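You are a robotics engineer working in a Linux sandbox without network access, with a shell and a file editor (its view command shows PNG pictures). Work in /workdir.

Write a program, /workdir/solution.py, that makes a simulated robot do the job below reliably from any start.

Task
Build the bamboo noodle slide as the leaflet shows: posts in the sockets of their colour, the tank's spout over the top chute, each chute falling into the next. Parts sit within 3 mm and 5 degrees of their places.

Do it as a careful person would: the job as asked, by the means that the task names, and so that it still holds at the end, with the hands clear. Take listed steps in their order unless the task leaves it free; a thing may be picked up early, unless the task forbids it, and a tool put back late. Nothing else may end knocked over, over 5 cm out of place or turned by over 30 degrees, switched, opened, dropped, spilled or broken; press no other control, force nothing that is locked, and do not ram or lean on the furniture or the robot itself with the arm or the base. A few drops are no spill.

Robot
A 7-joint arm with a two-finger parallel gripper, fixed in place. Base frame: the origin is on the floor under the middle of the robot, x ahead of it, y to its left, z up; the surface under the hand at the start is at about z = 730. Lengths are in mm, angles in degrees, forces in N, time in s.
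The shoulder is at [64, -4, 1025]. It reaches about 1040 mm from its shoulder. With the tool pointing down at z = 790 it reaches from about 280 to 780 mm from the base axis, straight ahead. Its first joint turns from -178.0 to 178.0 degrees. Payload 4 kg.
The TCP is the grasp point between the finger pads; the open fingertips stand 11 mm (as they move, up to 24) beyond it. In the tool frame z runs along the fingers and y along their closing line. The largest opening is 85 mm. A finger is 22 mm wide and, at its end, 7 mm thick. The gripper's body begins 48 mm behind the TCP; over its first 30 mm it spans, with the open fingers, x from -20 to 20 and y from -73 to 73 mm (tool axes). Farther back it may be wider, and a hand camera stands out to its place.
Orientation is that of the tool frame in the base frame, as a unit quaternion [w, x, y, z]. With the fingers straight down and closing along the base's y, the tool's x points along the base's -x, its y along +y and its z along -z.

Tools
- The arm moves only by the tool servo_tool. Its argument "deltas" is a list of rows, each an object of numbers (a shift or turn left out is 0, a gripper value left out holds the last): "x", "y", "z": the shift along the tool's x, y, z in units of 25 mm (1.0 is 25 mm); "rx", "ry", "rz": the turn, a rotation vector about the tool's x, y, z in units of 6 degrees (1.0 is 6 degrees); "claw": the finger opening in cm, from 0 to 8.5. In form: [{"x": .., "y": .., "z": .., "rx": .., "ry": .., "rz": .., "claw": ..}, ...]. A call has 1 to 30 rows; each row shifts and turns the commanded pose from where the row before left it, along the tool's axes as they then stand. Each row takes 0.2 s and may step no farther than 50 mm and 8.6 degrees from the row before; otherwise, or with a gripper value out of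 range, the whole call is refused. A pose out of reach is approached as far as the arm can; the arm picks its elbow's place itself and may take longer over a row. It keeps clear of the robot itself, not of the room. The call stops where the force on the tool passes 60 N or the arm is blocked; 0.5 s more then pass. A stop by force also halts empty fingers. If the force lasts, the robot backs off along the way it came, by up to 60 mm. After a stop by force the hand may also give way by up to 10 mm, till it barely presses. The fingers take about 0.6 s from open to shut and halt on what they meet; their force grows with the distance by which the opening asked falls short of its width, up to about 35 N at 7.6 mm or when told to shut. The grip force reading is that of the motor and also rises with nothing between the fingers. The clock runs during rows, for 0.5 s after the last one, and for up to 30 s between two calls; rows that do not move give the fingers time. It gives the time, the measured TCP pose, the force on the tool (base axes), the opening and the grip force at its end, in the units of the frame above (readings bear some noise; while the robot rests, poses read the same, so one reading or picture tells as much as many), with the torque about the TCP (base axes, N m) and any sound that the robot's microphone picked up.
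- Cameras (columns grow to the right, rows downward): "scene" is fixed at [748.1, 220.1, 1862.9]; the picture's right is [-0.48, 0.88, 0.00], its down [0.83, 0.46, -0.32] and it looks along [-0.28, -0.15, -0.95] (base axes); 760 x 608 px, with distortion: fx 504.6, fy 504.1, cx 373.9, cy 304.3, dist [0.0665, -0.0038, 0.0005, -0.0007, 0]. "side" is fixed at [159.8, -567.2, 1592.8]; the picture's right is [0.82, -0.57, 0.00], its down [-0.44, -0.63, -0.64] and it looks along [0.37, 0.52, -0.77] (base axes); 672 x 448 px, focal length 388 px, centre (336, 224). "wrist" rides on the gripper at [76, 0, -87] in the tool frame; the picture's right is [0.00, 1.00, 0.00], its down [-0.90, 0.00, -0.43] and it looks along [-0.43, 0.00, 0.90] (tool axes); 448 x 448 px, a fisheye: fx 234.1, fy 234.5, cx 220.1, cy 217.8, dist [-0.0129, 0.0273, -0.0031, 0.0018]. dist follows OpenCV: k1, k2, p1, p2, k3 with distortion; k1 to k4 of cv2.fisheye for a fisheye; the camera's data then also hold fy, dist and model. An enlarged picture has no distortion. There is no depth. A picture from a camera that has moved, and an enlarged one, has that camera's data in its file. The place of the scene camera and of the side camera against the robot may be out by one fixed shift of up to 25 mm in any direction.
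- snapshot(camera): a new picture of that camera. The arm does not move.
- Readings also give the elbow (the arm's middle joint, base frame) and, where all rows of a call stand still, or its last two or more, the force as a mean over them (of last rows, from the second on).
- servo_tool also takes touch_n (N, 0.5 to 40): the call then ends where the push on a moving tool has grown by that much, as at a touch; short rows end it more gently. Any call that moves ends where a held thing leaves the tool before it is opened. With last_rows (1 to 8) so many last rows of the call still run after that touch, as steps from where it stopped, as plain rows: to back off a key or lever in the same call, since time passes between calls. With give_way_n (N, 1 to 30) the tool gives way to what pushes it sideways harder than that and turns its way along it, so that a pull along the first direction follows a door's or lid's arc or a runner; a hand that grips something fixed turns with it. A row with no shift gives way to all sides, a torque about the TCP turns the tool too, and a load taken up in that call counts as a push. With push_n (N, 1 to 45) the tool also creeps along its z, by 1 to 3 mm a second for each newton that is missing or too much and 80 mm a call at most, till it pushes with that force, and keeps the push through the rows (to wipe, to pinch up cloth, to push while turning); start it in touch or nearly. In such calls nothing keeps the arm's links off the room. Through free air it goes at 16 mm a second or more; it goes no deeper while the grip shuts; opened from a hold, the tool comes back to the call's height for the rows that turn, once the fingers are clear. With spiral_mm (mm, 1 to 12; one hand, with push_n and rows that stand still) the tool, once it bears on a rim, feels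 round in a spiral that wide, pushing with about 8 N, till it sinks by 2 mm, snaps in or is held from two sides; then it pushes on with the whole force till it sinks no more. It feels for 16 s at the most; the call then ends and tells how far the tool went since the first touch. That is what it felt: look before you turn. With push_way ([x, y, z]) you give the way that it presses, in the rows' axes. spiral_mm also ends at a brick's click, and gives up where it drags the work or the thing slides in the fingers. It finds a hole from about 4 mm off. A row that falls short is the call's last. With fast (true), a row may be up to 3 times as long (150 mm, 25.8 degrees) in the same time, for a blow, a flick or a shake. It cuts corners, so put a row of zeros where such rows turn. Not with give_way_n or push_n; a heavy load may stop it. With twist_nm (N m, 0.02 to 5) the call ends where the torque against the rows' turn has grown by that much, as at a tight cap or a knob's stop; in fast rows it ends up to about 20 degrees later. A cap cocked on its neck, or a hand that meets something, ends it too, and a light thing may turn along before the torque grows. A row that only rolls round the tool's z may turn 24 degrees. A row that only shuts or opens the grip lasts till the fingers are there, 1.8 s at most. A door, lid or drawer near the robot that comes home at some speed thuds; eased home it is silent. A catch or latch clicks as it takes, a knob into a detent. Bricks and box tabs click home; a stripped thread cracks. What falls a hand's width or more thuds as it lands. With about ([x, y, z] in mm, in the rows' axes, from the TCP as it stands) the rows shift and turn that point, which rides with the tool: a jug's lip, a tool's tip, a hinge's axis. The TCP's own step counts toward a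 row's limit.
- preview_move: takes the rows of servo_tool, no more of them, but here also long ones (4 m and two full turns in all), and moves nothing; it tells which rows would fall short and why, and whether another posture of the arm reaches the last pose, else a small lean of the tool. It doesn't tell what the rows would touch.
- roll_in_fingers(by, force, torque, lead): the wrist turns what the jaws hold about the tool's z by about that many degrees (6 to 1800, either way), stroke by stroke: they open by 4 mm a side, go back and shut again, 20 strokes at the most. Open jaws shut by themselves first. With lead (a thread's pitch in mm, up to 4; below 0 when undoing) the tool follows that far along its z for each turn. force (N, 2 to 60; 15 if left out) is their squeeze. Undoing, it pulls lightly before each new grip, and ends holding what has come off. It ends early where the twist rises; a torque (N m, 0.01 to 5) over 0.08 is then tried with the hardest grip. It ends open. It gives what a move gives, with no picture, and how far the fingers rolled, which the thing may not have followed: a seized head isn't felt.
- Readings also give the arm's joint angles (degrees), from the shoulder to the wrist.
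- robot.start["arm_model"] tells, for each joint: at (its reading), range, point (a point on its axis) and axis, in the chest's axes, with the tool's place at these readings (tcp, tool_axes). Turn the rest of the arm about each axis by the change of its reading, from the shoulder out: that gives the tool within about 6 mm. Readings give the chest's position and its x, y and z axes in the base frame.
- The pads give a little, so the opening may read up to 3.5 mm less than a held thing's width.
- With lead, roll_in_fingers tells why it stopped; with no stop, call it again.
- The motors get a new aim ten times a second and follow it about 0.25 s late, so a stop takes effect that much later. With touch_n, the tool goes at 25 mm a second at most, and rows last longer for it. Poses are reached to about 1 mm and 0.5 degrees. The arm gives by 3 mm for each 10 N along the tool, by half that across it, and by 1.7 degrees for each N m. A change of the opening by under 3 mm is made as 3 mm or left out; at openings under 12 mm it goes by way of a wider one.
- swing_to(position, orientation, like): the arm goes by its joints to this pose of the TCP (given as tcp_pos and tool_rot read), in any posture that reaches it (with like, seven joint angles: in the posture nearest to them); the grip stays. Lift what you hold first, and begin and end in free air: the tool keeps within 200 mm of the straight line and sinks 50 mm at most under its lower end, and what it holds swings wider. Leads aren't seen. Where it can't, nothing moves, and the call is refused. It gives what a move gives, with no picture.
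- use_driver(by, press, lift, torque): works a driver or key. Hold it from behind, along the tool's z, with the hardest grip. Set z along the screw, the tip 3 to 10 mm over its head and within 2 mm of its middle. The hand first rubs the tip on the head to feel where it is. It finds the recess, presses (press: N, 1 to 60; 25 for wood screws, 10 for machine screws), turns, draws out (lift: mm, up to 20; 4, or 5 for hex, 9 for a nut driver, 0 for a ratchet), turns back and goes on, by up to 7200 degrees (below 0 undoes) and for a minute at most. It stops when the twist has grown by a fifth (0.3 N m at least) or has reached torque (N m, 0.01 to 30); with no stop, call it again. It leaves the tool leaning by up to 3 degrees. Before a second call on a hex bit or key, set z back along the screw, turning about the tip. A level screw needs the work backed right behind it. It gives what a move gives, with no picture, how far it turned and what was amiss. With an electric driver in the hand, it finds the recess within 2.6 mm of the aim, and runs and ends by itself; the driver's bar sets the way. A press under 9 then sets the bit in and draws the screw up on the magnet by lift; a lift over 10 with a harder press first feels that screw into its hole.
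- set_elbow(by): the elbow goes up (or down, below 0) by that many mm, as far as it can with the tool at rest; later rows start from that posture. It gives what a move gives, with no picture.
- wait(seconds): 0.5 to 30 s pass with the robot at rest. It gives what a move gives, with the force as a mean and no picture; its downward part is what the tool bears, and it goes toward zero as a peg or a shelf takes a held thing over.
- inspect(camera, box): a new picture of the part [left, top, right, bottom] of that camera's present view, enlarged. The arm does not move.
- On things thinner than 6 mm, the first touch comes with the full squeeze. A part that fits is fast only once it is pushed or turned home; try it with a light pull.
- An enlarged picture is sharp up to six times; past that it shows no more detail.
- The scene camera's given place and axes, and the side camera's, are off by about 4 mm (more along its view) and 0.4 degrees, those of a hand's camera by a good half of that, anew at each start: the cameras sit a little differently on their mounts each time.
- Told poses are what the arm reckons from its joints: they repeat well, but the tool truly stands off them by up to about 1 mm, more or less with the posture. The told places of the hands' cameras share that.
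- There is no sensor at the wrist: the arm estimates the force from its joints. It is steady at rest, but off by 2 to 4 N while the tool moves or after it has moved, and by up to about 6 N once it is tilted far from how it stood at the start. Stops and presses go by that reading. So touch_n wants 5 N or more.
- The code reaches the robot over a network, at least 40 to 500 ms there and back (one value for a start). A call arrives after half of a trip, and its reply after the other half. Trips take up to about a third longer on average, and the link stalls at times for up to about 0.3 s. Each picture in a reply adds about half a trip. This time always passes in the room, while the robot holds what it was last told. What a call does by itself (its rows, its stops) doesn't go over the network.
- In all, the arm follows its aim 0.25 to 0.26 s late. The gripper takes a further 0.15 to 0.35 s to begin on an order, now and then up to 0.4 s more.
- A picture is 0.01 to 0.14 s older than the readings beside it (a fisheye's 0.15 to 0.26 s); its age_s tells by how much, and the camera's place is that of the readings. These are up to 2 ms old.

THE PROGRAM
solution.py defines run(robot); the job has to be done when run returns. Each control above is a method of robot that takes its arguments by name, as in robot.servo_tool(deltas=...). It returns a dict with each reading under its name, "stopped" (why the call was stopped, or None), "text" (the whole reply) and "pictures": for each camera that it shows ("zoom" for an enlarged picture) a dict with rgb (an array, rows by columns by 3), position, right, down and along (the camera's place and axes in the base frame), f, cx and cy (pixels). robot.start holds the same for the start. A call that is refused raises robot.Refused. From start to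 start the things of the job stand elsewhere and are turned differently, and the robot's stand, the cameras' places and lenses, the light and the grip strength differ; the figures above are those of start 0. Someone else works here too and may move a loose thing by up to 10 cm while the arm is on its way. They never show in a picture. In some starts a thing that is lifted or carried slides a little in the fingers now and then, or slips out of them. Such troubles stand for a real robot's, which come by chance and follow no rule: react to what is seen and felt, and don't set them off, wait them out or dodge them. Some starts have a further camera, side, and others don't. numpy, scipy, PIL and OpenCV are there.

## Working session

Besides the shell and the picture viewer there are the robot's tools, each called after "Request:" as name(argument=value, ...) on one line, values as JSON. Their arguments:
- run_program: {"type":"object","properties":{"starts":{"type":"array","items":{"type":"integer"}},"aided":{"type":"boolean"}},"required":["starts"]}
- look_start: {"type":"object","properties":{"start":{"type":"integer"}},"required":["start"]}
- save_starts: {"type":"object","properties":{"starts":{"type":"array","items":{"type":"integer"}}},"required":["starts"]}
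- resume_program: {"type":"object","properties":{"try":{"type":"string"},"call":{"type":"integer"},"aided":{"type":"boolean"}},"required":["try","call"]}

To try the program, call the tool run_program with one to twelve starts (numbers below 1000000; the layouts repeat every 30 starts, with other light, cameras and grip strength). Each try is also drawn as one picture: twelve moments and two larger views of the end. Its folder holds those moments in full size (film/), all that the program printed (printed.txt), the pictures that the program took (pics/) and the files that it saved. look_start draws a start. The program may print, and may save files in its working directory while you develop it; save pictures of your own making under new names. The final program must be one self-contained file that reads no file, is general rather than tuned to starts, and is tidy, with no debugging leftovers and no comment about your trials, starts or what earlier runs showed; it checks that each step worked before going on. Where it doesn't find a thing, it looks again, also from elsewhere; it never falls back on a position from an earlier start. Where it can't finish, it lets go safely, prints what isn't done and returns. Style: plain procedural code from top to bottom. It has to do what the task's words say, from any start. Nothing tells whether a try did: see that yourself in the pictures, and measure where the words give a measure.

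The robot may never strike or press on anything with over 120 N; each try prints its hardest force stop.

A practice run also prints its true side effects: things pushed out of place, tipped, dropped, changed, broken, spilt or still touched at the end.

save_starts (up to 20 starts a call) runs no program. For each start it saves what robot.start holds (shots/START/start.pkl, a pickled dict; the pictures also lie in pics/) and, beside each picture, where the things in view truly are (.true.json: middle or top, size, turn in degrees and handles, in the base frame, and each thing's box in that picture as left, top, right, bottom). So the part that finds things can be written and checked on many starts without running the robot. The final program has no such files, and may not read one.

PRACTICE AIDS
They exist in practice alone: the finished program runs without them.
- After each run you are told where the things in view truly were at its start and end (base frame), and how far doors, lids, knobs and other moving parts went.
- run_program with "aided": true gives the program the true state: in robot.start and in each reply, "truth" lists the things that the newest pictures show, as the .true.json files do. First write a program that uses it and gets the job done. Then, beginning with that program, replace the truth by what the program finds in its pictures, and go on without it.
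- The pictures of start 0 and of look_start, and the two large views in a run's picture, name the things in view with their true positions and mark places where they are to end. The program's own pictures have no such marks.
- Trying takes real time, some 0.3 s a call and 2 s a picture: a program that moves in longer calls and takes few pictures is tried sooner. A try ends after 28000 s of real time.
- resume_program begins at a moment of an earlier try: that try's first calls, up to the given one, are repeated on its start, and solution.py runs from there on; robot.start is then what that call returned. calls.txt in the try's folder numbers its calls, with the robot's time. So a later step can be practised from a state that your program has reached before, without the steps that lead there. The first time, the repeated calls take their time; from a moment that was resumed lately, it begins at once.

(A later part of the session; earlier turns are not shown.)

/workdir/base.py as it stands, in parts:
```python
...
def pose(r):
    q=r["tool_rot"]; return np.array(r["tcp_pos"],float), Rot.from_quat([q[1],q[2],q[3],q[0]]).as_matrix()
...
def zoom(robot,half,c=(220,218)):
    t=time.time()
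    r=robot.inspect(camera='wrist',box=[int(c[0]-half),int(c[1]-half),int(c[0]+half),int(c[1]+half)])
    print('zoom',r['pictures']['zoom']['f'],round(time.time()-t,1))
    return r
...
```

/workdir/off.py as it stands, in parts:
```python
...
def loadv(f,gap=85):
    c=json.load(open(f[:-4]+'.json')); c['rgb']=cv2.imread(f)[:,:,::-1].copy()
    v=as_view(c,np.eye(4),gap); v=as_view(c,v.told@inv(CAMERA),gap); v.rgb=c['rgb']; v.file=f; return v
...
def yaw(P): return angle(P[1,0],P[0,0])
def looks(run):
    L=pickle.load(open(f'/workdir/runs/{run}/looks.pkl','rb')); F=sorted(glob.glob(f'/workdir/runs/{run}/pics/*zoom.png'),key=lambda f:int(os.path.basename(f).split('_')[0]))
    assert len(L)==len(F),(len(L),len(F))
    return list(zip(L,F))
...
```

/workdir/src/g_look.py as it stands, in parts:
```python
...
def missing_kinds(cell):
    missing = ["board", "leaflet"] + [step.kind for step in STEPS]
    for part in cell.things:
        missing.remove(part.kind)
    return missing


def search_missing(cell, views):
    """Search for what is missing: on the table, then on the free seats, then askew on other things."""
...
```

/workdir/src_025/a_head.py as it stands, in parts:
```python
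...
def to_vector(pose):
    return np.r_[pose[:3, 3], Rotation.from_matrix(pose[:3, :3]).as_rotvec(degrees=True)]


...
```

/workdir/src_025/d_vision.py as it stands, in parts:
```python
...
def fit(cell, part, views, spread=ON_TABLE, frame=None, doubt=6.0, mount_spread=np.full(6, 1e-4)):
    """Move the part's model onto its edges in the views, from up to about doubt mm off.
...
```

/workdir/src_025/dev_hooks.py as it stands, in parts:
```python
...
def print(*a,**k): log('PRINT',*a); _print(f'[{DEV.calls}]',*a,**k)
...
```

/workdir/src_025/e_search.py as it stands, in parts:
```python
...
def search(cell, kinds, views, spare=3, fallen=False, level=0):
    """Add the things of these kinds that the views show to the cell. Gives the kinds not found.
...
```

Request:
run_program(starts=[20,21,22,23,24,25,26,27,28,29], aided=false)

```text
start 20: the program ran to its end; ended at 1503 s after 890 calls; force stops 0; side effects: none; picture: runs/025_start20/film.png
truly, at the start (base frame, mm): noodle slide board middle [473.0, -16.0, 752.0], turned -89.0 degrees; short bamboo post middle [322.0, 262.0, 758.0], turned 138.0 degrees; short bamboo post middle [402.0, 437.0, 758.0], turned 84.0 degrees; medium bamboo post middle [299.0, 186.0, 784.0], turned -22.0 degrees; medium bamboo post middle [321.0, 359.0, 784.0], turned -55.0 degrees; long bamboo post middle [392.0, 218.0, 808.0], turned -59.0 degrees; long bamboo post middle [487.0, 525.0, 808.0], turned 126.0 degrees; tank bamboo post middle [477.0, 439.0, 836.0], turned 137.0 degrees; bamboo chute middle [456.0, 299.0, 758.0], turned -91.0 degrees; bamboo chute middle [552.0, 329.0, 758.0], turned -98.0 degrees; bamboo chute middle [697.0, 230.0, 758.0], turned 119.0 degrees; bamboo water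 tank middle [314.0, -487.0, 760.0], turned 16.0 degrees; tank lid middle [577.0, -496.0, 744.0], turned 116.0 degrees; catch tub middle [374.0, -297.0, 751.0], turned -157.0 degrees; bamboo sieve middle [519.0, -276.0, 746.0], turned -84.0 degrees; dipping cup middle [419.0, -522.0, 754.0], turned -66.0 degrees
truly, at the end (base frame, mm): noodle slide board middle [474.0, -16.0, 752.0], turned -89.0 degrees; short bamboo post middle [395.0, -120.0, 778.0], turned 20.0 degrees; short bamboo post middle [394.0, -19.0, 778.0], turned -140.0 degrees; medium bamboo post middle [451.0, -142.0, 803.0], turned -78.0 degrees; medium bamboo post middle [550.0, -140.0, 803.0], turned -120.0 degrees; long bamboo post middle [571.0, 20.0, 828.0], turned -59.0 degrees; long bamboo post middle [572.0, -80.0, 828.0], turned -99.0 degrees; tank bamboo post middle [569.0, 112.0, 856.0], turned 107.0 degrees; bamboo chute middle [501.0, -141.0, 873.0], turned -179.0 degrees; bamboo chute middle [395.0, -70.0, 823.0], turned 91.0 degrees; bamboo chute middle [572.0, -29.0, 923.0], turned -89.0 degrees; bamboo water tank middle [570.0, 95.0, 980.0], turned -89.0 degrees; tank lid middle [569.0, 111.0, 1017.0], turned 177.0 degrees; catch tub middle [397.0, 61.0, 771.0], turned -97.0 degrees; bamboo sieve middle [396.0, 60.0, 781.0], turned -52.0 degrees; dipping cup middle [497.0, 29.0, 774.0], turned -9.0 degrees
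Looking again, since the red has slid in the fingers.
Looking again, since the blue has slipped out.
The noodle slide is built.

start 21: the program ran to its end; ended at 1102 s after 692 calls; force stops 0; side effects: none; picture: runs/025_start21/film.png
truly, at the start (base frame, mm): noodle slide board middle [433.0, 172.0, 752.0], turned -92.0 degrees; short bamboo post middle [339.0, 493.0, 758.0], turned 136.0 degrees; short bamboo post middle [294.0, 416.0, 758.0], turned -100.0 degrees; medium bamboo post middle [346.0, 398.0, 784.0], turned 72.0 degrees; medium bamboo post middle [439.0, 619.0, 784.0], turned 145.0 degrees; long bamboo post middle [615.0, 452.0, 808.0], turned 66.0 degrees; long bamboo post middle [338.0, 627.0, 808.0], turned -83.0 degrees; tank bamboo post middle [338.0, 572.0, 836.0], turned -143.0 degrees; bamboo chute middle [491.0, 473.0, 758.0], turned -68.0 degrees; bamboo chute middle [719.0, 250.0, 758.0], turned -114.0 degrees; bamboo chute middle [773.0, 501.0, 758.0], turned -43.0 degrees; bamboo water tank middle [496.0, -385.0, 760.0], turned -143.0 degrees; tank lid middle [528.0, -233.0, 744.0], turned 100.0 degrees; catch tub middle [343.0, -109.0, 751.0], turned 32.0 degrees; bamboo sieve middle [498.0, -106.0, 746.0], turned -16.0 degrees; dipping cup middle [699.0, -296.0, 754.0], turned 168.0 degrees
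truly, at the end (base frame, mm): noodle slide board middle [433.0, 172.0, 752.0], turned -92.0 degrees; short bamboo post middle [353.0, 174.0, 778.0], turned -121.0 degrees; short bamboo post middle [349.0, 74.0, 778.0], turned 125.0 degrees; medium bamboo post middle [503.0, 44.0, 803.0], turned 36.0 degrees; medium bamboo post middle [403.0, 48.0, 803.0], turned -151.0 degrees; long bamboo post middle [615.0, 452.0, 808.0], turned 66.0 degrees; long bamboo post middle [338.0, 627.0, 808.0], turned -83.0 degrees; tank bamboo post middle [338.0, 572.0, 836.0], turned -142.0 degrees; bamboo chute middle [351.0, 123.0, 823.0], turned 88.0 degrees; bamboo chute middle [454.0, 46.0, 873.0], turned 178.0 degrees; bamboo chute middle [773.0, 501.0, 758.0], turned -43.0 degrees; bamboo water tank middle [496.0, -385.0, 760.0], turned -143.0 degrees; tank lid middle [528.0, -233.0, 744.0], turned 100.0 degrees; catch tub middle [361.0, 255.0, 771.0], turned 87.0 degrees; bamboo sieve middle [361.0, 255.0, 781.0], turned 55.0 degrees; dipping cup middle [442.0, 131.0, 774.0], turned -135.0 degrees
Looking again, since the hand met something at the red.
Looking again, since the hand met something at the red.
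Looking again, since the white isn't where it was.
Looking again, since the white isn't where it was.
Looking again, since the grip on the white is wrong.
Looking again, since the white isn't where it was.
Looking again, since the white isn't where it was.
Not done: white (step 11), blue (step 12), blue (step 13), chute (step 14), tank (step 15), lid (step 16), flag (step 17)

start 22: the program ran to its end; ended at 2173 s after 1061 calls; force stops 0; side effects: none; picture: runs/025_start22/film.png
truly, at the start (base frame, mm): noodle slide board middle [528.0, -40.0, 752.0], turned 178.0 degrees; short bamboo post middle [353.0, 214.0, 758.0], turned -174.0 degrees; short bamboo post middle [345.0, 406.0, 758.0], turned -4.0 degrees; medium bamboo post middle [372.0, 300.0, 784.0], turned 178.0 degrees; medium bamboo post middle [467.0, 421.0, 784.0], turned 112.0 degrees; long bamboo post middle [305.0, 43.0, 808.0], turned -55.0 degrees; long bamboo post middle [459.0, 354.0, 808.0], turned -154.0 degrees; tank bamboo post middle [331.0, 147.0, 836.0], turned 65.0 degrees; bamboo chute middle [816.0, 115.0, 758.0], turned -114.0 degrees; bamboo chute middle [528.0, 273.0, 758.0], turned -91.0 degrees; bamboo chute middle [646.0, 281.0, 758.0], turned -98.0 degrees; bamboo water tank middle [327.0, -413.0, 760.0], turned 99.0 degrees; tank lid middle [334.0, -528.0, 744.0], turned 5.0 degrees; catch tub middle [348.0, -273.0, 751.0], turned -49.0 degrees; bamboo sieve middle [519.0, -301.0, 746.0], turned -93.0 degrees; dipping cup middle [499.0, -451.0, 754.0], turned 114.0 degrees
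truly, at the end (base frame, mm): noodle slide board middle [528.0, -40.0, 752.0], turned 178.0 degrees; short bamboo post middle [529.0, 40.0, 778.0], turned 152.0 degrees; short bamboo post middle [428.0, 42.0, 778.0], turned -47.0 degrees; medium bamboo post middle [401.0, -112.0, 803.0], turned 100.0 degrees; medium bamboo post middle [404.0, -11.0, 803.0], turned -18.0 degrees; long bamboo post middle [461.0, -136.0, 828.0], turned -87.0 degrees; long bamboo post middle [561.0, -139.0, 828.0], turned 130.0 degrees; tank bamboo post middle [652.0, -142.0, 856.0], turned 19.0 degrees; bamboo chute middle [511.0, -138.0, 923.0], turned 178.0 degrees; bamboo chute middle [403.0, -63.0, 873.0], turned 88.0 degrees; bamboo chute middle [477.0, 41.0, 823.0], turned -2.0 degrees; bamboo water tank middle [636.0, -142.0, 980.0], turned 178.0 degrees; tank lid middle [653.0, -142.0, 1017.0], turned -56.0 degrees; catch tub middle [610.0, 32.0, 771.0], turned -3.0 degrees; bamboo sieve middle [609.0, 31.0, 781.0], turned -67.0 degrees; dipping cup middle [572.0, -66.0, 774.0], turned -177.0 degrees
Looking again, since the chute has slipped out.
Looking again, since the chute has slipped out.
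Looking again, since the tank has slipped out.
Looking again, since the tank has slipped out.
Looking again, since the tank has slipped out.
The noodle slide is built.

start 23: the program ran to its end; ended at 1237 s after 719 calls; force stops 0; side effects: none; picture: runs/025_start23/film.png
truly, at the start (base frame, mm): noodle slide board middle [499.0, -55.0, 752.0], turned -1.0 degrees; short bamboo post middle [335.0, 320.0, 758.0], turned 75.0 degrees; short bamboo post middle [380.0, 444.0, 758.0], turned -53.0 degrees; medium bamboo post middle [380.0, 246.0, 784.0], turned 19.0 degrees; medium bamboo post middle [356.0, 181.0, 784.0], turned -110.0 degrees; long bamboo post middle [521.0, 160.0, 808.0], turned 67.0 degrees; long bamboo post middle [439.0, 501.0, 808.0], turned 37.0 degrees; tank bamboo post middle [329.0, 380.0, 836.0], turned -6.0 degrees; bamboo chute middle [449.0, 269.0, 758.0], turned -95.0 degrees; bamboo chute middle [550.0, 296.0, 758.0], turned -90.0 degrees; bamboo chute middle [744.0, 173.0, 758.0], turned 30.0 degrees; bamboo water tank middle [548.0, -568.0, 760.0], turned -100.0 degrees; tank lid middle [354.0, -473.0, 744.0], turned -31.0 degrees; catch tub middle [375.0, -300.0, 751.0], turned -104.0 degrees; bamboo sieve middle [517.0, -273.0, 746.0], turned -82.0 degrees; dipping cup middle [676.0, -509.0, 754.0], turned -54.0 degrees
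truly, at the end (base frame, mm): noodle slide board middle [499.0, -55.0, 752.0], turned -1.0 degrees; short bamboo post middle [499.0, -135.0, 778.0], turned 138.0 degrees; short bamboo post middle [599.0, -137.0, 778.0], turned -159.0 degrees; medium bamboo post middle [624.0, -82.0, 803.0], turned 63.0 degrees; medium bamboo post middle [625.0, 19.0, 803.0], turned -138.0 degrees; long bamboo post middle [565.0, 43.0, 828.0], turned 54.0 degrees; long bamboo post middle [465.0, 44.0, 828.0], turned -15.0 degrees; tank bamboo post middle [373.0, 45.0, 856.0], turned -42.0 degrees; bamboo chute middle [624.0, -30.0, 873.0], turned -91.0 degrees; bamboo chute middle [550.0, -136.0, 823.0], turned 179.0 degrees; bamboo chute middle [514.0, 43.0, 923.0], turned -1.0 degrees; bamboo water tank middle [390.0, 44.0, 980.0], turned -2.0 degrees; tank lid middle [374.0, 45.0, 1017.0], turned 42.0 degrees; catch tub middle [419.0, -129.0, 771.0], turned -93.0 degrees; bamboo sieve middle [419.0, -129.0, 781.0], turned -96.0 degrees; dipping cup middle [538.0, -43.0, 774.0], turned -162.0 degrees
The noodle slide is built.

start 24: the program ran to its end; ended at 1320 s after 796 calls; force stops 0; side effects: none; picture: runs/025_start24/film.png
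truly, at the start (base frame, mm): noodle slide board middle [558.0, 138.0, 752.0], turned -92.0 degrees; short bamboo post middle [464.0, 575.0, 758.0], turned -162.0 degrees; short bamboo post middle [369.0, 297.0, 758.0], turned -50.0 degrees; medium bamboo post middle [425.0, 360.0, 784.0], turned 161.0 degrees; medium bamboo post middle [365.0, 619.0, 784.0], turned -45.0 degrees; long bamboo post middle [826.0, 206.0, 808.0], turned 15.0 degrees; long bamboo post middle [403.0, 490.0, 808.0], turned -57.0 degrees; tank bamboo post middle [590.0, 645.0, 836.0], turned 91.0 degrees; bamboo chute middle [504.0, 434.0, 758.0], turned -101.0 degrees; bamboo chute middle [616.0, 441.0, 758.0], turned -95.0 degrees; bamboo chute middle [808.0, 361.0, 758.0], turned -116.0 degrees; bamboo water tank middle [415.0, -313.0, 760.0], turned -132.0 degrees; tank lid middle [568.0, -266.0, 744.0], turned -146.0 degrees; catch tub middle [417.0, -130.0, 751.0], turned 14.0 degrees; bamboo sieve middle [549.0, -154.0, 746.0], turned 4.0 degrees; dipping cup middle [562.0, -387.0, 754.0], turned -152.0 degrees
truly, at the end (base frame, mm): noodle slide board middle [558.0, 138.0, 752.0], turned -92.0 degrees; short bamboo post middle [478.0, 139.0, 778.0], turned 165.0 degrees; short bamboo post middle [474.0, 39.0, 778.0], turned -70.0 degrees; medium bamboo post middle [628.0, 10.0, 803.0], turned 115.0 degrees; medium bamboo post middle [528.0, 14.0, 803.0], turned -103.0 degrees; long bamboo post middle [653.0, 70.0, 828.0], turned -79.0 degrees; long bamboo post middle [658.0, 169.0, 828.0], turned -83.0 degrees; tank bamboo post middle [661.0, 261.0, 856.0], turned 77.0 degrees; bamboo chute middle [476.0, 88.0, 823.0], turned 88.0 degrees; bamboo chute middle [579.0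, 11.0, 873.0], turned 178.0 degrees; bamboo chute middle [655.0, 121.0, 923.0], turned -92.0 degrees; bamboo water tank middle [661.0, 243.0, 980.0], turned -91.0 degrees; tank lid middle [661.0, 260.0, 1017.0], turned -87.0 degrees; catch tub middle [487.0, 220.0, 771.0], turned 59.0 degrees; bamboo sieve middle [486.0, 221.0, 781.0], turned 47.0 degrees; dipping cup middle [584.0, 182.0, 774.0], turned -97.0 degrees
Looking again, since the yellow doesn't sit right.
The noodle slide is built.

start 25: the program ran to its end; ended at 1516 s after 894 calls; force stops 0; side effects: none; picture: runs/025_start25/film.png
truly, at the start (base frame, mm): noodle slide board middle [538.0, 89.0, 752.0], turned -90.0 degrees; short bamboo post middle [361.0, 232.0, 758.0], turned 162.0 degrees; short bamboo post middle [393.0, 582.0, 758.0], turned 15.0 degrees; medium bamboo post middle [454.0, 446.0, 784.0], turned -76.0 degrees; medium bamboo post middle [387.0, 453.0, 784.0], turned -55.0 degrees; long bamboo post middle [638.0, 582.0, 808.0], turned 12.0 degrees; long bamboo post middle [366.0, 178.0, 808.0], turned -104.0 degrees; tank bamboo post middle [450.0, 328.0, 836.0], turned -12.0 degrees; bamboo chute middle [526.0, 408.0, 758.0], turned -93.0 degrees; bamboo chute middle [620.0, 418.0, 758.0], turned -100.0 degrees; bamboo chute middle [815.0, 371.0, 758.0], turned 84.0 degrees; bamboo water tank middle [380.0, -347.0, 760.0], turned -100.0 degrees; tank lid middle [577.0, -434.0, 744.0], turned -68.0 degrees; catch tub middle [426.0, -171.0, 751.0], turned -102.0 degrees; bamboo sieve middle [572.0, -153.0, 746.0], turned -99.0 degrees; dipping cup middle [499.0, -311.0, 754.0], turned -100.0 degrees
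truly, at the end (base frame, mm): noodle slide board middle [538.0, 89.0, 752.0], turned -90.0 degrees; short bamboo post middle [458.0, 87.0, 778.0], turned -77.0 degrees; short bamboo post middle [457.0, -12.0, 778.0], turned -32.0 degrees; medium bamboo post middle [612.0, -37.0, 803.0], turned -106.0 degrees; medium bamboo post middle [512.0, -36.0, 803.0], turned -114.0 degrees; long bamboo post middle [636.0, 23.0, 828.0], turned -110.0 degrees; long bamboo post middle [637.0, 123.0, 828.0], turned -108.0 degrees; tank bamboo post middle [638.0, 215.0, 856.0], turned -33.0 degrees; bamboo chute middle [563.0, -36.0, 873.0], turned 179.0 degrees; bamboo chute middle [458.0, 36.0, 823.0], turned 89.0 degrees; bamboo chute middle [636.0, 75.0, 923.0], turned -90.0 degrees; bamboo water tank middle [638.0, 198.0, 980.0], turned -90.0 degrees; tank lid middle [638.0, 214.0, 1017.0], turned -8.0 degrees; catch tub middle [464.0, 169.0, 771.0], turned -46.0 degrees; bamboo sieve middle [464.0, 168.0, 781.0], turned -68.0 degrees; dipping cup middle [563.0, 134.0, 774.0], turned -43.0 degrees
Looking again, since the cup isn't where it was in the fingers.
Looking again, since the chute has slipped out.
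Looking again, since the hand met something.
The noodle slide is built.

start 26: the program ran to its end; ended at 1467 s after 809 calls; force stops 0; side effects: none; picture: runs/025_start26/film.png
truly, at the start (base frame, mm): noodle slide board middle [568.0, 30.0, 752.0], turned -90.0 degrees; short bamboo post middle [519.0, 493.0, 758.0], turned 145.0 degrees; short bamboo post middle [395.0, 258.0, 758.0], turned 93.0 degrees; medium bamboo post middle [403.0, 359.0, 784.0], turned -117.0 degrees; medium bamboo post middle [471.0, 242.0, 784.0], turned 166.0 degrees; long bamboo post middle [459.0, 394.0, 808.0], turned -95.0 degrees; long bamboo post middle [790.0, 180.0, 808.0], turned 10.0 degrees; tank bamboo post middle [511.0, 345.0, 836.0], turned -61.0 degrees; bamboo chute middle [573.0, 346.0, 758.0], turned -90.0 degrees; bamboo chute middle [652.0, 362.0, 758.0], turned -95.0 degrees; bamboo chute middle [910.0, 317.0, 758.0], turned -29.0 degrees; bamboo water tank middle [454.0, -396.0, 760.0], turned 74.0 degrees; tank lid middle [547.0, -356.0, 744.0], turned -103.0 degrees; catch tub middle [457.0, -235.0, 751.0], turned -77.0 degrees; bamboo sieve middle [624.0, -213.0, 746.0], turned -84.0 degrees; dipping cup middle [546.0, -485.0, 754.0], turned -157.0 degrees
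truly, at the end (base frame, mm): noodle slide board middle [568.0, 30.0, 752.0], turned -90.0 degrees; short bamboo post middle [488.0, 28.0, 778.0], turned 128.0 degrees; short bamboo post middle [488.0, -72.0, 778.0], turned 45.0 degrees; medium bamboo post middle [543.0, -95.0, 803.0], turned 66.0 degrees; medium bamboo post middle [643.0, -95.0, 803.0], turned 128.0 degrees; long bamboo post middle [666.0, 65.0, 828.0], turned -113.0 degrees; long bamboo post middle [666.0, -35.0, 828.0], turned -75.0 degrees; tank bamboo post middle [666.0, 157.0, 856.0], turned -81.0 degrees; bamboo chute middle [595.0, -95.0, 873.0], turned 180.0 degrees; bamboo chute middle [488.0, -23.0, 823.0], turned 90.0 degrees; bamboo chute middle [666.0, 16.0, 923.0], turned -90.0 degrees; bamboo water tank middle [666.0, 140.0, 980.0], turned -91.0 degrees; tank lid middle [665.0, 157.0, 1017.0], turned 58.0 degrees; catch tub middle [493.0, 109.0, 771.0], turned -33.0 degrees; bamboo sieve middle [493.0, 108.0, 781.0], turned -53.0 degrees; dipping cup middle [579.0, -10.0, 774.0], turned -79.0 degrees
The noodle slide is built.

start 27: the program ran to its end; ended at 1611 s after 929 calls; force stops 0; side effects: none; picture: runs/025_start27/film.png
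truly, at the start (base frame, mm): noodle slide board middle [611.0, -34.0, 752.0], turned 176.0 degrees; short bamboo post middle [562.0, 148.0, 758.0], turned 27.0 degrees; short bamboo post middle [469.0, 149.0, 758.0], turned 38.0 degrees; medium bamboo post middle [437.0, 361.0, 784.0], turned 110.0 degrees; medium bamboo post middle [408.0, 462.0, 784.0], turned -131.0 degrees; long bamboo post middle [597.0, 456.0, 808.0], turned 81.0 degrees; long bamboo post middle [509.0, 358.0, 808.0], turned -32.0 degrees; tank bamboo post middle [470.0, 296.0, 836.0], turned -125.0 degrees; bamboo chute middle [580.0, 300.0, 758.0], turned -87.0 degrees; bamboo chute middle [700.0, 270.0, 758.0], turned -95.0 degrees; bamboo chute middle [874.0, 197.0, 758.0], turned 119.0 degrees; bamboo water tank middle [472.0, -371.0, 760.0], turned 37.0 degrees; tank lid middle [639.0, -425.0, 744.0], turned 105.0 degrees; catch tub middle [456.0, -252.0, 751.0], turned -89.0 degrees; bamboo sieve middle [621.0, -252.0, 746.0], turned -176.0 degrees; dipping cup middle [431.0, -474.0, 754.0], turned -169.0 degrees
truly, at the end (base frame, mm): noodle slide board middle [611.0, -34.0, 752.0], turned 176.0 degrees; short bamboo post middle [514.0, 52.0, 778.0], turned -8.0 degrees; short bamboo post middle [615.0, 45.0, 778.0], turned -1.0 degrees; medium bamboo post middle [488.0, 0.0, 803.0], turned -114.0 degrees; medium bamboo post middle [480.0, -100.0, 803.0], turned 150.0 degrees; long bamboo post middle [638.0, -135.0, 828.0], turned 16.0 degrees; long bamboo post middle [539.0, -128.0, 828.0], turned -113.0 degrees; tank bamboo post middle [730.0, -141.0, 856.0], turned -66.0 degrees; bamboo chute middle [563.0, 49.0, 823.0], turned -4.0 degrees; bamboo chute middle [484.0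, -51.0, 873.0], turned 86.0 degrees; bamboo chute middle [589.0, -131.0, 923.0], turned 175.0 degrees; bamboo water tank middle [713.0, -140.0, 980.0], turned 176.0 degrees; tank lid middle [730.0, -142.0, 1017.0], turned 141.0 degrees; catch tub middle [695.0, 34.0, 771.0], turned -50.0 degrees; bamboo sieve middle [697.0, 33.0, 781.0], turned -175.0 degrees; dipping cup middle [654.0, -62.0, 774.0], turned -84.0 degrees
Looking again, since the blue has slipped out.
Looking again, since the blue has slipped out.
Looking again, since the lid has slipped out.
Looking again, since the hand met something.
Looking again, since the flag can't be taken to its place from where it was.
Looking again, since the flag can't be taken to its place from where it was.
Looking again, since the flag can't be taken to its place from where it was.
Looking again, since the flag can't be taken to its place from where it was.
Not done: flag (step 17)

start 28: the program ran to its end; ended at 1451 s after 812 calls; force stops 0; side effects: none; picture: runs/025_start28/film.png
truly, at the start (base frame, mm): noodle slide board middle [518.0, 30.0, 752.0], turned -90.0 degrees; short bamboo post middle [491.0, 455.0, 758.0], turned -116.0 degrees; short bamboo post middle [341.0, 180.0, 758.0], turned 106.0 degrees; medium bamboo post middle [702.0, 398.0, 784.0], turned 16.0 degrees; medium bamboo post middle [626.0, 267.0, 784.0], turned 167.0 degrees; long bamboo post middle [374.0, 278.0, 808.0], turned 103.0 degrees; long bamboo post middle [683.0, 328.0, 808.0], turned -90.0 degrees; tank bamboo post middle [370.0, 433.0, 836.0], turned 128.0 degrees; bamboo chute middle [506.0, 315.0, 758.0], turned -93.0 degrees; bamboo chute middle [589.0, 492.0, 758.0], turned 83.0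 degrees; bamboo chute middle [774.0, 232.0, 758.0], turned -175.0 degrees; bamboo water tank middle [395.0, -462.0, 760.0], turned -105.0 degrees; tank lid middle [583.0, -485.0, 744.0], turned 119.0 degrees; catch tub middle [407.0, -286.0, 751.0], turned 32.0 degrees; bamboo sieve middle [565.0, -244.0, 746.0], turned 17.0 degrees; dipping cup middle [614.0, -392.0, 754.0], turned -99.0 degrees
truly, at the end (base frame, mm): noodle slide board middle [518.0, 30.0, 752.0], turned -90.0 degrees; short bamboo post middle [438.0, -72.0, 778.0], turned 139.0 degrees; short bamboo post middle [438.0, 28.0, 778.0], turned 138.0 degrees; medium bamboo post middle [493.0, -96.0, 803.0], turned -148.0 degrees; medium bamboo post middle [593.0, -95.0, 803.0], turned 138.0 degrees; long bamboo post middle [616.0, 65.0, 828.0], turned 91.0 degrees; long bamboo post middle [616.0, -35.0, 828.0], turned -152.0 degrees; tank bamboo post middle [616.0, 157.0, 856.0], turned 89.0 degrees; bamboo chute middle [438.0, -23.0, 823.0], turned 90.0 degrees; bamboo chute middle [616.0, 16.0, 923.0], turned -90.0 degrees; bamboo chute middle [545.0, -95.0, 873.0], turned 180.0 degrees; bamboo water tank middle [616.0, 140.0, 980.0], turned -90.0 degrees; tank lid middle [617.0, 157.0, 1017.0], turned 179.0 degrees; catch tub middle [444.0, 109.0, 771.0], turned 79.0 degrees; bamboo sieve middle [443.0, 108.0, 781.0], turned 75.0 degrees; dipping cup middle [542.0, 75.0, 774.0], turned -56.0 degrees
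Looking again, since the chute isn't where it was.
The noodle slide is built.

start 29: the program ran to its end; ended at 1317 s after 731 calls; force stops 0; side effects: none; picture: runs/025_start29/film.png
truly, at the start (base frame, mm): noodle slide board middle [465.0, 92.0, 752.0], turned -88.0 degrees; short bamboo post middle [315.0, 525.0, 758.0], turned 134.0 degrees; short bamboo post middle [393.0, 574.0, 758.0], turned 147.0 degrees; medium bamboo post middle [377.0, 301.0, 784.0], turned -129.0 degrees; medium bamboo post middle [335.0, 359.0, 784.0], turned 100.0 degrees; long bamboo post middle [287.0, 159.0, 808.0], turned -104.0 degrees; long bamboo post middle [750.0, 310.0, 808.0], turned 153.0 degrees; tank bamboo post middle [377.0, 449.0, 836.0], turned 170.0 degrees; bamboo chute middle [474.0, 389.0, 758.0], turned -82.0 degrees; bamboo chute middle [553.0, 382.0, 758.0], turned -89.0 degrees; bamboo chute middle [654.0, 395.0, 758.0], turned -79.0 degrees; bamboo water tank middle [347.0, -352.0, 760.0], turned 180.0 degrees; tank lid middle [530.0, -291.0, 744.0], turned 5.0 degrees; catch tub middle [342.0, -171.0, 751.0], turned -57.0 degrees; bamboo sieve middle [512.0, -163.0, 746.0], turned -79.0 degrees; dipping cup middle [674.0, 48.0, 754.0], turned -97.0 degrees
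truly, at the end (base frame, mm): noodle slide board middle [465.0, 92.0, 752.0], turned -88.0 degrees; short bamboo post middle [386.0, 88.0, 778.0], turned 123.0 degrees; short bamboo post middle [388.0, -12.0, 778.0], turned 88.0 degrees; medium bamboo post middle [544.0, -31.0, 803.0], turned 147.0 degrees; medium bamboo post middle [443.0, -34.0, 803.0], turned 89.0 degrees; long bamboo post middle [563.0, 129.0, 828.0], turned -87.0 degrees; long bamboo post middle [565.0, 29.0, 828.0], turned 52.0 degrees; tank bamboo post middle [560.0, 221.0, 856.0], turned 130.0 degrees; bamboo chute middle [564.0, 80.0, 923.0], turned -89.0 degrees; bamboo chute middle [495.0, -33.0, 873.0], turned -179.0 degrees; bamboo chute middle [387.0, 36.0, 823.0], turned 92.0 degrees; bamboo water tank middle [560.0, 205.0, 980.0], turned -89.0 degrees; tank lid middle [560.0, 221.0, 1017.0], turned 66.0 degrees; catch tub middle [389.0, 169.0, 771.0], turned 64.0 degrees; bamboo sieve middle [388.0, 169.0, 781.0], turned 0.0 degrees; dipping cup middle [488.0, 137.0, 774.0], turned -84.0 degrees
The noodle slide is built.
```

View /workdir/runs/025_start21/film.png

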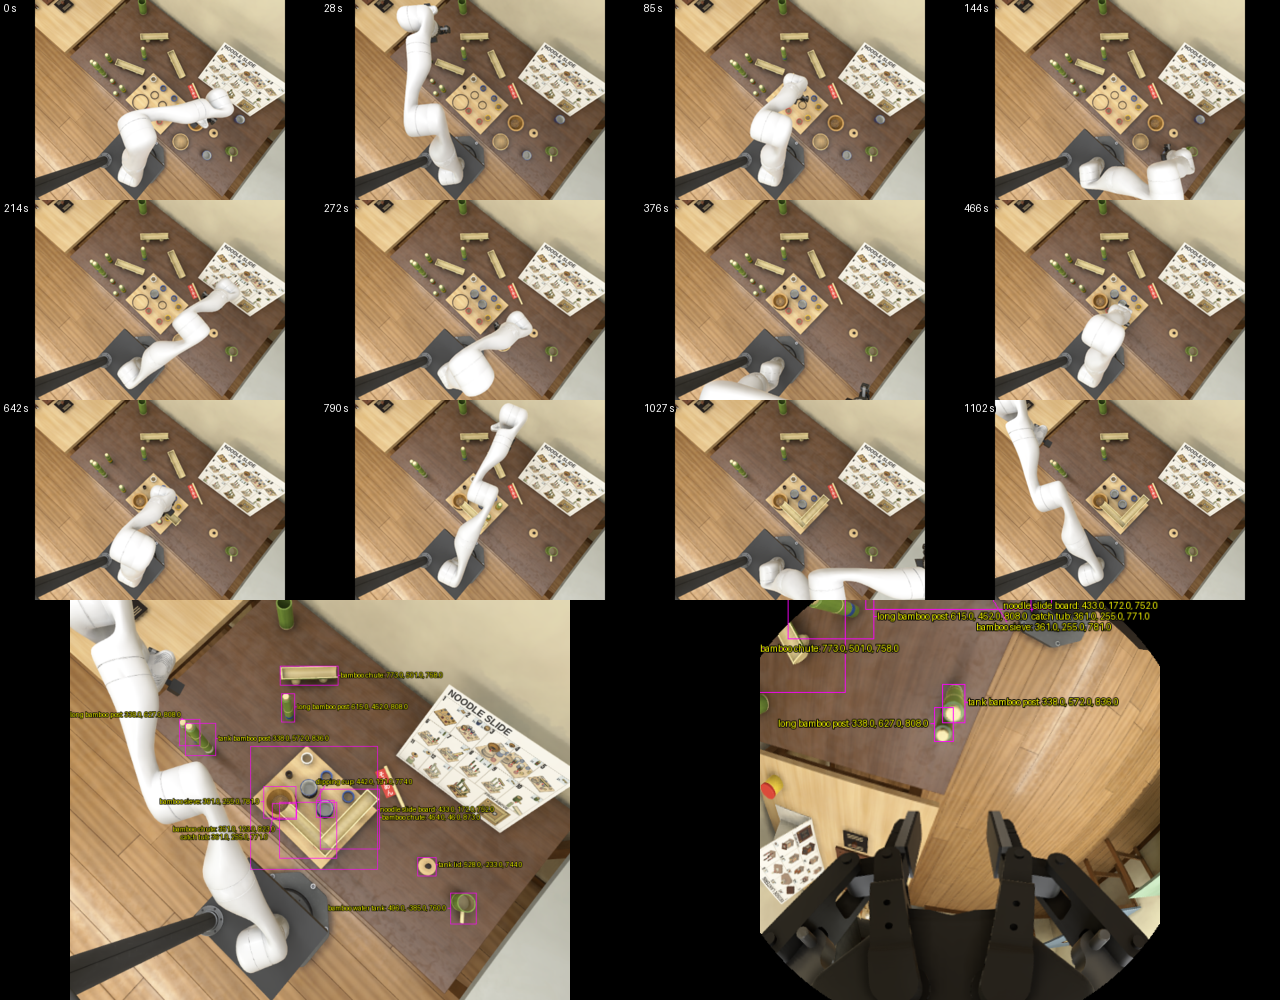

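View /workdir/runs/025_start27/film.png

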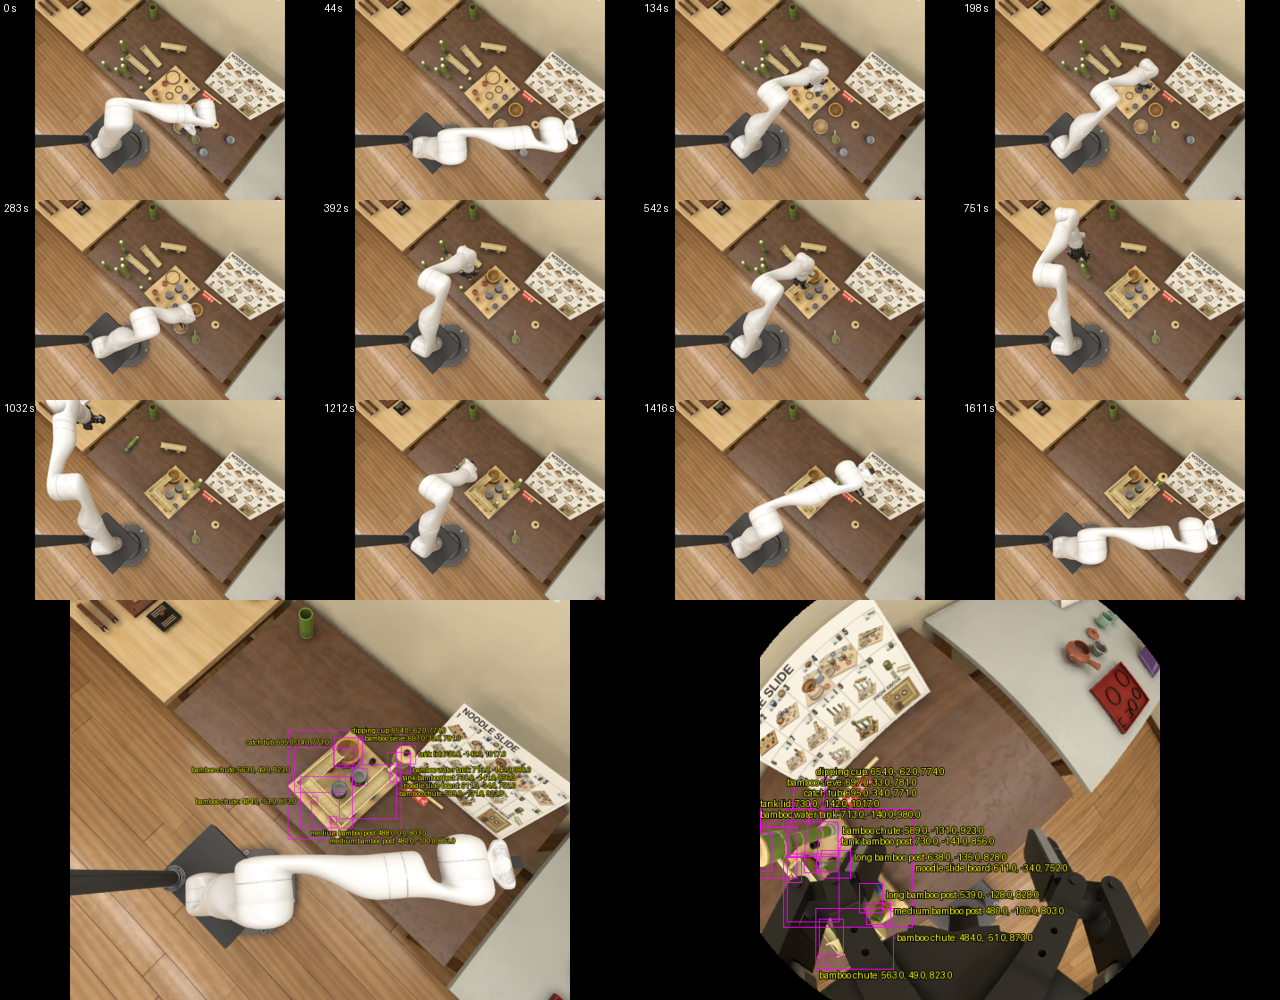

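```bash
cd /workdir; ls runs/025_start21; ls runs/025_start21/pics | wc -l; ls runs/025_start21/pics/*.png | sed 's/.*\///' | sort -n | tr '\n' ' '; head -30 runs/025_start21/calls.txt; cat runs/025_start21/pics/$(ls runs/025_start21/pics | grep zoom.json | head -1)
```

```text
calls.txt
film
film.png
pics
printed.txt
solution.py
346
000_scene.png 000_side.png 000_wrist.png 005_zoom.png 008_zoom.png 012_zoom.png 015_zoom.png 019_zoom.png 023_zoom.png 026_zoom.png 030_zoom.png 033_zoom.png 037_zoom.png 042_zoom.png 046_zoom.png 050_zoom.png 053_zoom.png 057_zoom.png 061_zoom.png 069_zoom.png 072_zoom.png 080_zoom.png 086_zoom.png 089_zoom.png 092_zoom.png 094_zoom.png 105_zoom.png 111_zoom.png 115_zoom.png 122_zoom.png 127_zoom.png 129_zoom.png 133_zoom.png 135_zoom.png 145_zoom.png 151_zoom.png 154_zoom.png 161_zoom.png 167_zoom.png 169_zoom.png 172_zoom.png 174_zoom.png 184_zoom.png 190_zoom.png 193_zoom.png 201_zoom.png 207_zoom.png 209_zoom.png 212_zoom.png 214_zoom.png 224_zoom.png 229_zoom.png 232_zoom.png 245_zoom.png 248_zoom.png 251_zoom.png 254_zoom.png 257_zoom.png 260_zoom.png 264_zoom.png 267_zoom.png 270_zoom.png 273_zoom.png 279_zoom.png 282_zoom.png 289_zoom.png 295_zoom.png 297_zoom.png 300_zoom.png 302_zoom.png 312_zoom.png 317_zoom.png 320_zoom.png 332_zoom.png 335_zoom.png 338_zoom.png 341_zoom.png 345_zoom.png 348_zoom.png 351_zoom.png 354_zoom.png 357_zoom.png 360_zoom.png 366_zoom.png 369_zoom.png 376_zoom.png 382_zoom.png 384_zoom.png 387_zoom.png 389_zoom.png 398_zoom.png 405_zoom.png 408_zoom.png 415_zoom.png 420_zoom.png 422_zoom.png 425_zoom.png 428_zoom.png 437_zoom.png 442_zoom.png 445_zoom.png 453_zoom.png 458_zoom.png 460_zoom.png 463_zoom.png 465_zoom.png 474_zoom.png 481_zoom.png 484_zoom.png 491_zoom.png 497_zoom.png 499_zoom.png 502_zoom.png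 504_zoom.png 513_zoom.png 520_zoom.png 523_zoom.png 530_zoom.png 535_zoom.png 537_zoom.png 540_zoom.png 542_zoom.png 551_zoom.png 558_zoom.png 561_zoom.png 568_zoom.png 571_zoom.png 574_zoom.png 577_zoom.png 580_zoom.png 583_zoom.png 586_zoom.png 590_zoom.png 593_zoom.png 596_zoom.png 601_zoom.png 604_zoom.png 611_zoom.png 614_zoom.png 617_zoom.png 621_zoom.png 624_zoom.png 627_zoom.png 630_zoom.png 633_zoom.png 636_zoom.png 639_zoom.png 645_zoom.png 648_zoom.png 662_zoom.png 665_zoom.png 668_zoom.png 671_zoom.png 674_zoom.png 677_zoom.png 680_zoom.png 683_zoom.png 686_zoom.png 689_zoom.png 695_zoom.png 698_zoom.png 705_zoom.png 708_zoom.png 711_zoom.png 714_zoom.png 717_zoom.png 720_zoom.png 723_zoom.png 726_zoom.png 729_zoom.png 732_zoom.png 738_zoom.png 741_zoom.png 1 0.8 s servo_tool
2 9.2 s swing_to
3 10.3 s wait
4 10.4 s inspect
5 12.5 s swing_to
6 13.6 s wait
7 13.6 s inspect
8 15.8 s swing_to
9 16.8 s wait
10 16.9 s inspect
11 19.2 s swing_to
12 20.2 s wait
13 20.3 s inspect
14 22.5 s swing_to
15 23.6 s wait
16 23.6 s inspect
17 26.5 s swing_to
18 27.6 s wait
19 27.6 s inspect
20 29.5 s swing_to
21 30.6 s wait
22 30.6 s inspect
23 32.6 s swing_to
24 33.7 s wait
25 33.7 s inspect
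26 35.5 s swing_to
27 36.6 s wait
28 36.7 s inspect
29 38.7 s swing_to
30 39.8 s wait
{"position": [275.0, -371.9, 1248.9], "right": [-0.8673, -0.4978, 0.0004], "down": [-0.4978, 0.8673, 0.0038], "along": [-0.0023, 0.0031, -1.0], "f": 384.5, "cx": 224.0, "cy": 225.7, "age_s": 0.229}
```

```bash
cd /workdir; cat > rep.py <<'P'
from off import *
def pics(run): return {int(os.path.basename(f).split('_')[0]):f for f in glob.glob(f'/workdir/runs/{run}/pics/*zoom.png')}
def views_of(run,a,b,gap=85):
    P=pics(run); return [loadv(P[k],gap) for k in sorted(P) if a<=k<=b]
def newcell(): return SimpleNamespace(things=[],tried=[],board=None,table=None,mount=np.eye(4),held=None,grip=None)
def first(run):
    P=sorted(pics(run)); V=views_of(run,0,P[15]); cell=newcell()
    search(cell,['board'],V[:10],1); cell.board=cell.things[0]
    for doubt in 8,3: fit(cell,cell.board,V,doubt=doubt,mount_spread=np.array([3,3,3,.4,.4,.4]))
    return cell,V[:10]
def dump(cell):
    for p in cell.things: print('  ',p.kind,p.step,round(p.score,2),p.edges,p.pose[:3,3],round(yaw(p.pose)),round(p.pose[2,2],2))
def montage(run,ks,cols=4,W=400,f='/tmp/m.png'):
    P=pics(run); ims=[]
    for k in ks:
        im=cv2.resize(cv2.imread(P[k]),(W,W)); cv2.putText(im,str(k),(5,20),0,0.6,(255,255,255),2); ims.append(im)
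    ims+=[0*ims[0]]*(-len(ims)%cols)
    cv2.imwrite(f,np.vstack([np.hstack(ims[i:i+cols]) for i in range(0,len(ims),cols)]))
P
python - <<'P'
from rep import *
cell,V=first('025_start21'); print(to_vector(cell.mount)); search_missing(cell,V); dump(cell); print(missing_kinds(cell))
pickle.dump(cell,open('/tmp/c21.pkl','wb'))
montage('025_start21',[229,232,279,282,317,320,366,369,558,561,601,604,645,648,695,698])
P
```

```text
[ 1.77  2.82 -1.29 -0.01 -0.1   0.01]
   board None 0.75 15292 [432.09 172.57 730.  ] -92 1.0
   lid None 0.86 596 [ 526.83 -232.15  730.  ] 0 1.0
   chute None 0.86 884 [490.74 471.05 730.  ] -68 1.0
   chute None 0.86 790 [717.64 248.42 730.  ] -114 1.0
   tub None 0.83 647 [ 342.72 -107.66  730.  ] -1 1.0
   sieve None 0.82 740 [ 497.47 -105.62  730.  ] 1 1.0
   flag None 0.87 445 [627.23 -60.44 736.6 ] 153 -0.0
   chute None 0.86 591 [773.2  499.41 730.  ] -43 1.0
   red None 0.73 344 [339.   492.73 730.  ] 0 1.0
   tank None 0.71 568 [ 508.83 -373.61  730.  ] -143 1.0
   red None 0.67 443 [292.99 416.17 730.  ] -2 1.0
   yellow None 0.68 525 [345.43 398.57 730.  ] 4 1.0
   leaflet None 0.89 574 [ 762.82 -130.61  730.  ] 2 1.0
   blue None 0.7 459 [614.45 451.34 730.  ] -7 1.0
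   cup None 0.59 423 [ 388.29 -275.8   730.  ] 3 1.0
   cup None 0.56 394 [ 697.73 -294.19  730.  ] 1 1.0
   yellow None 0.56 191 [438.28 618.71 730.  ] -7 1.0
   blue None 0.44 208 [337.66 572.56 730.  ] 10 1.0
   white None 0.53 161 [338.68 626.78 730.  ] -6 1.0
[]
```

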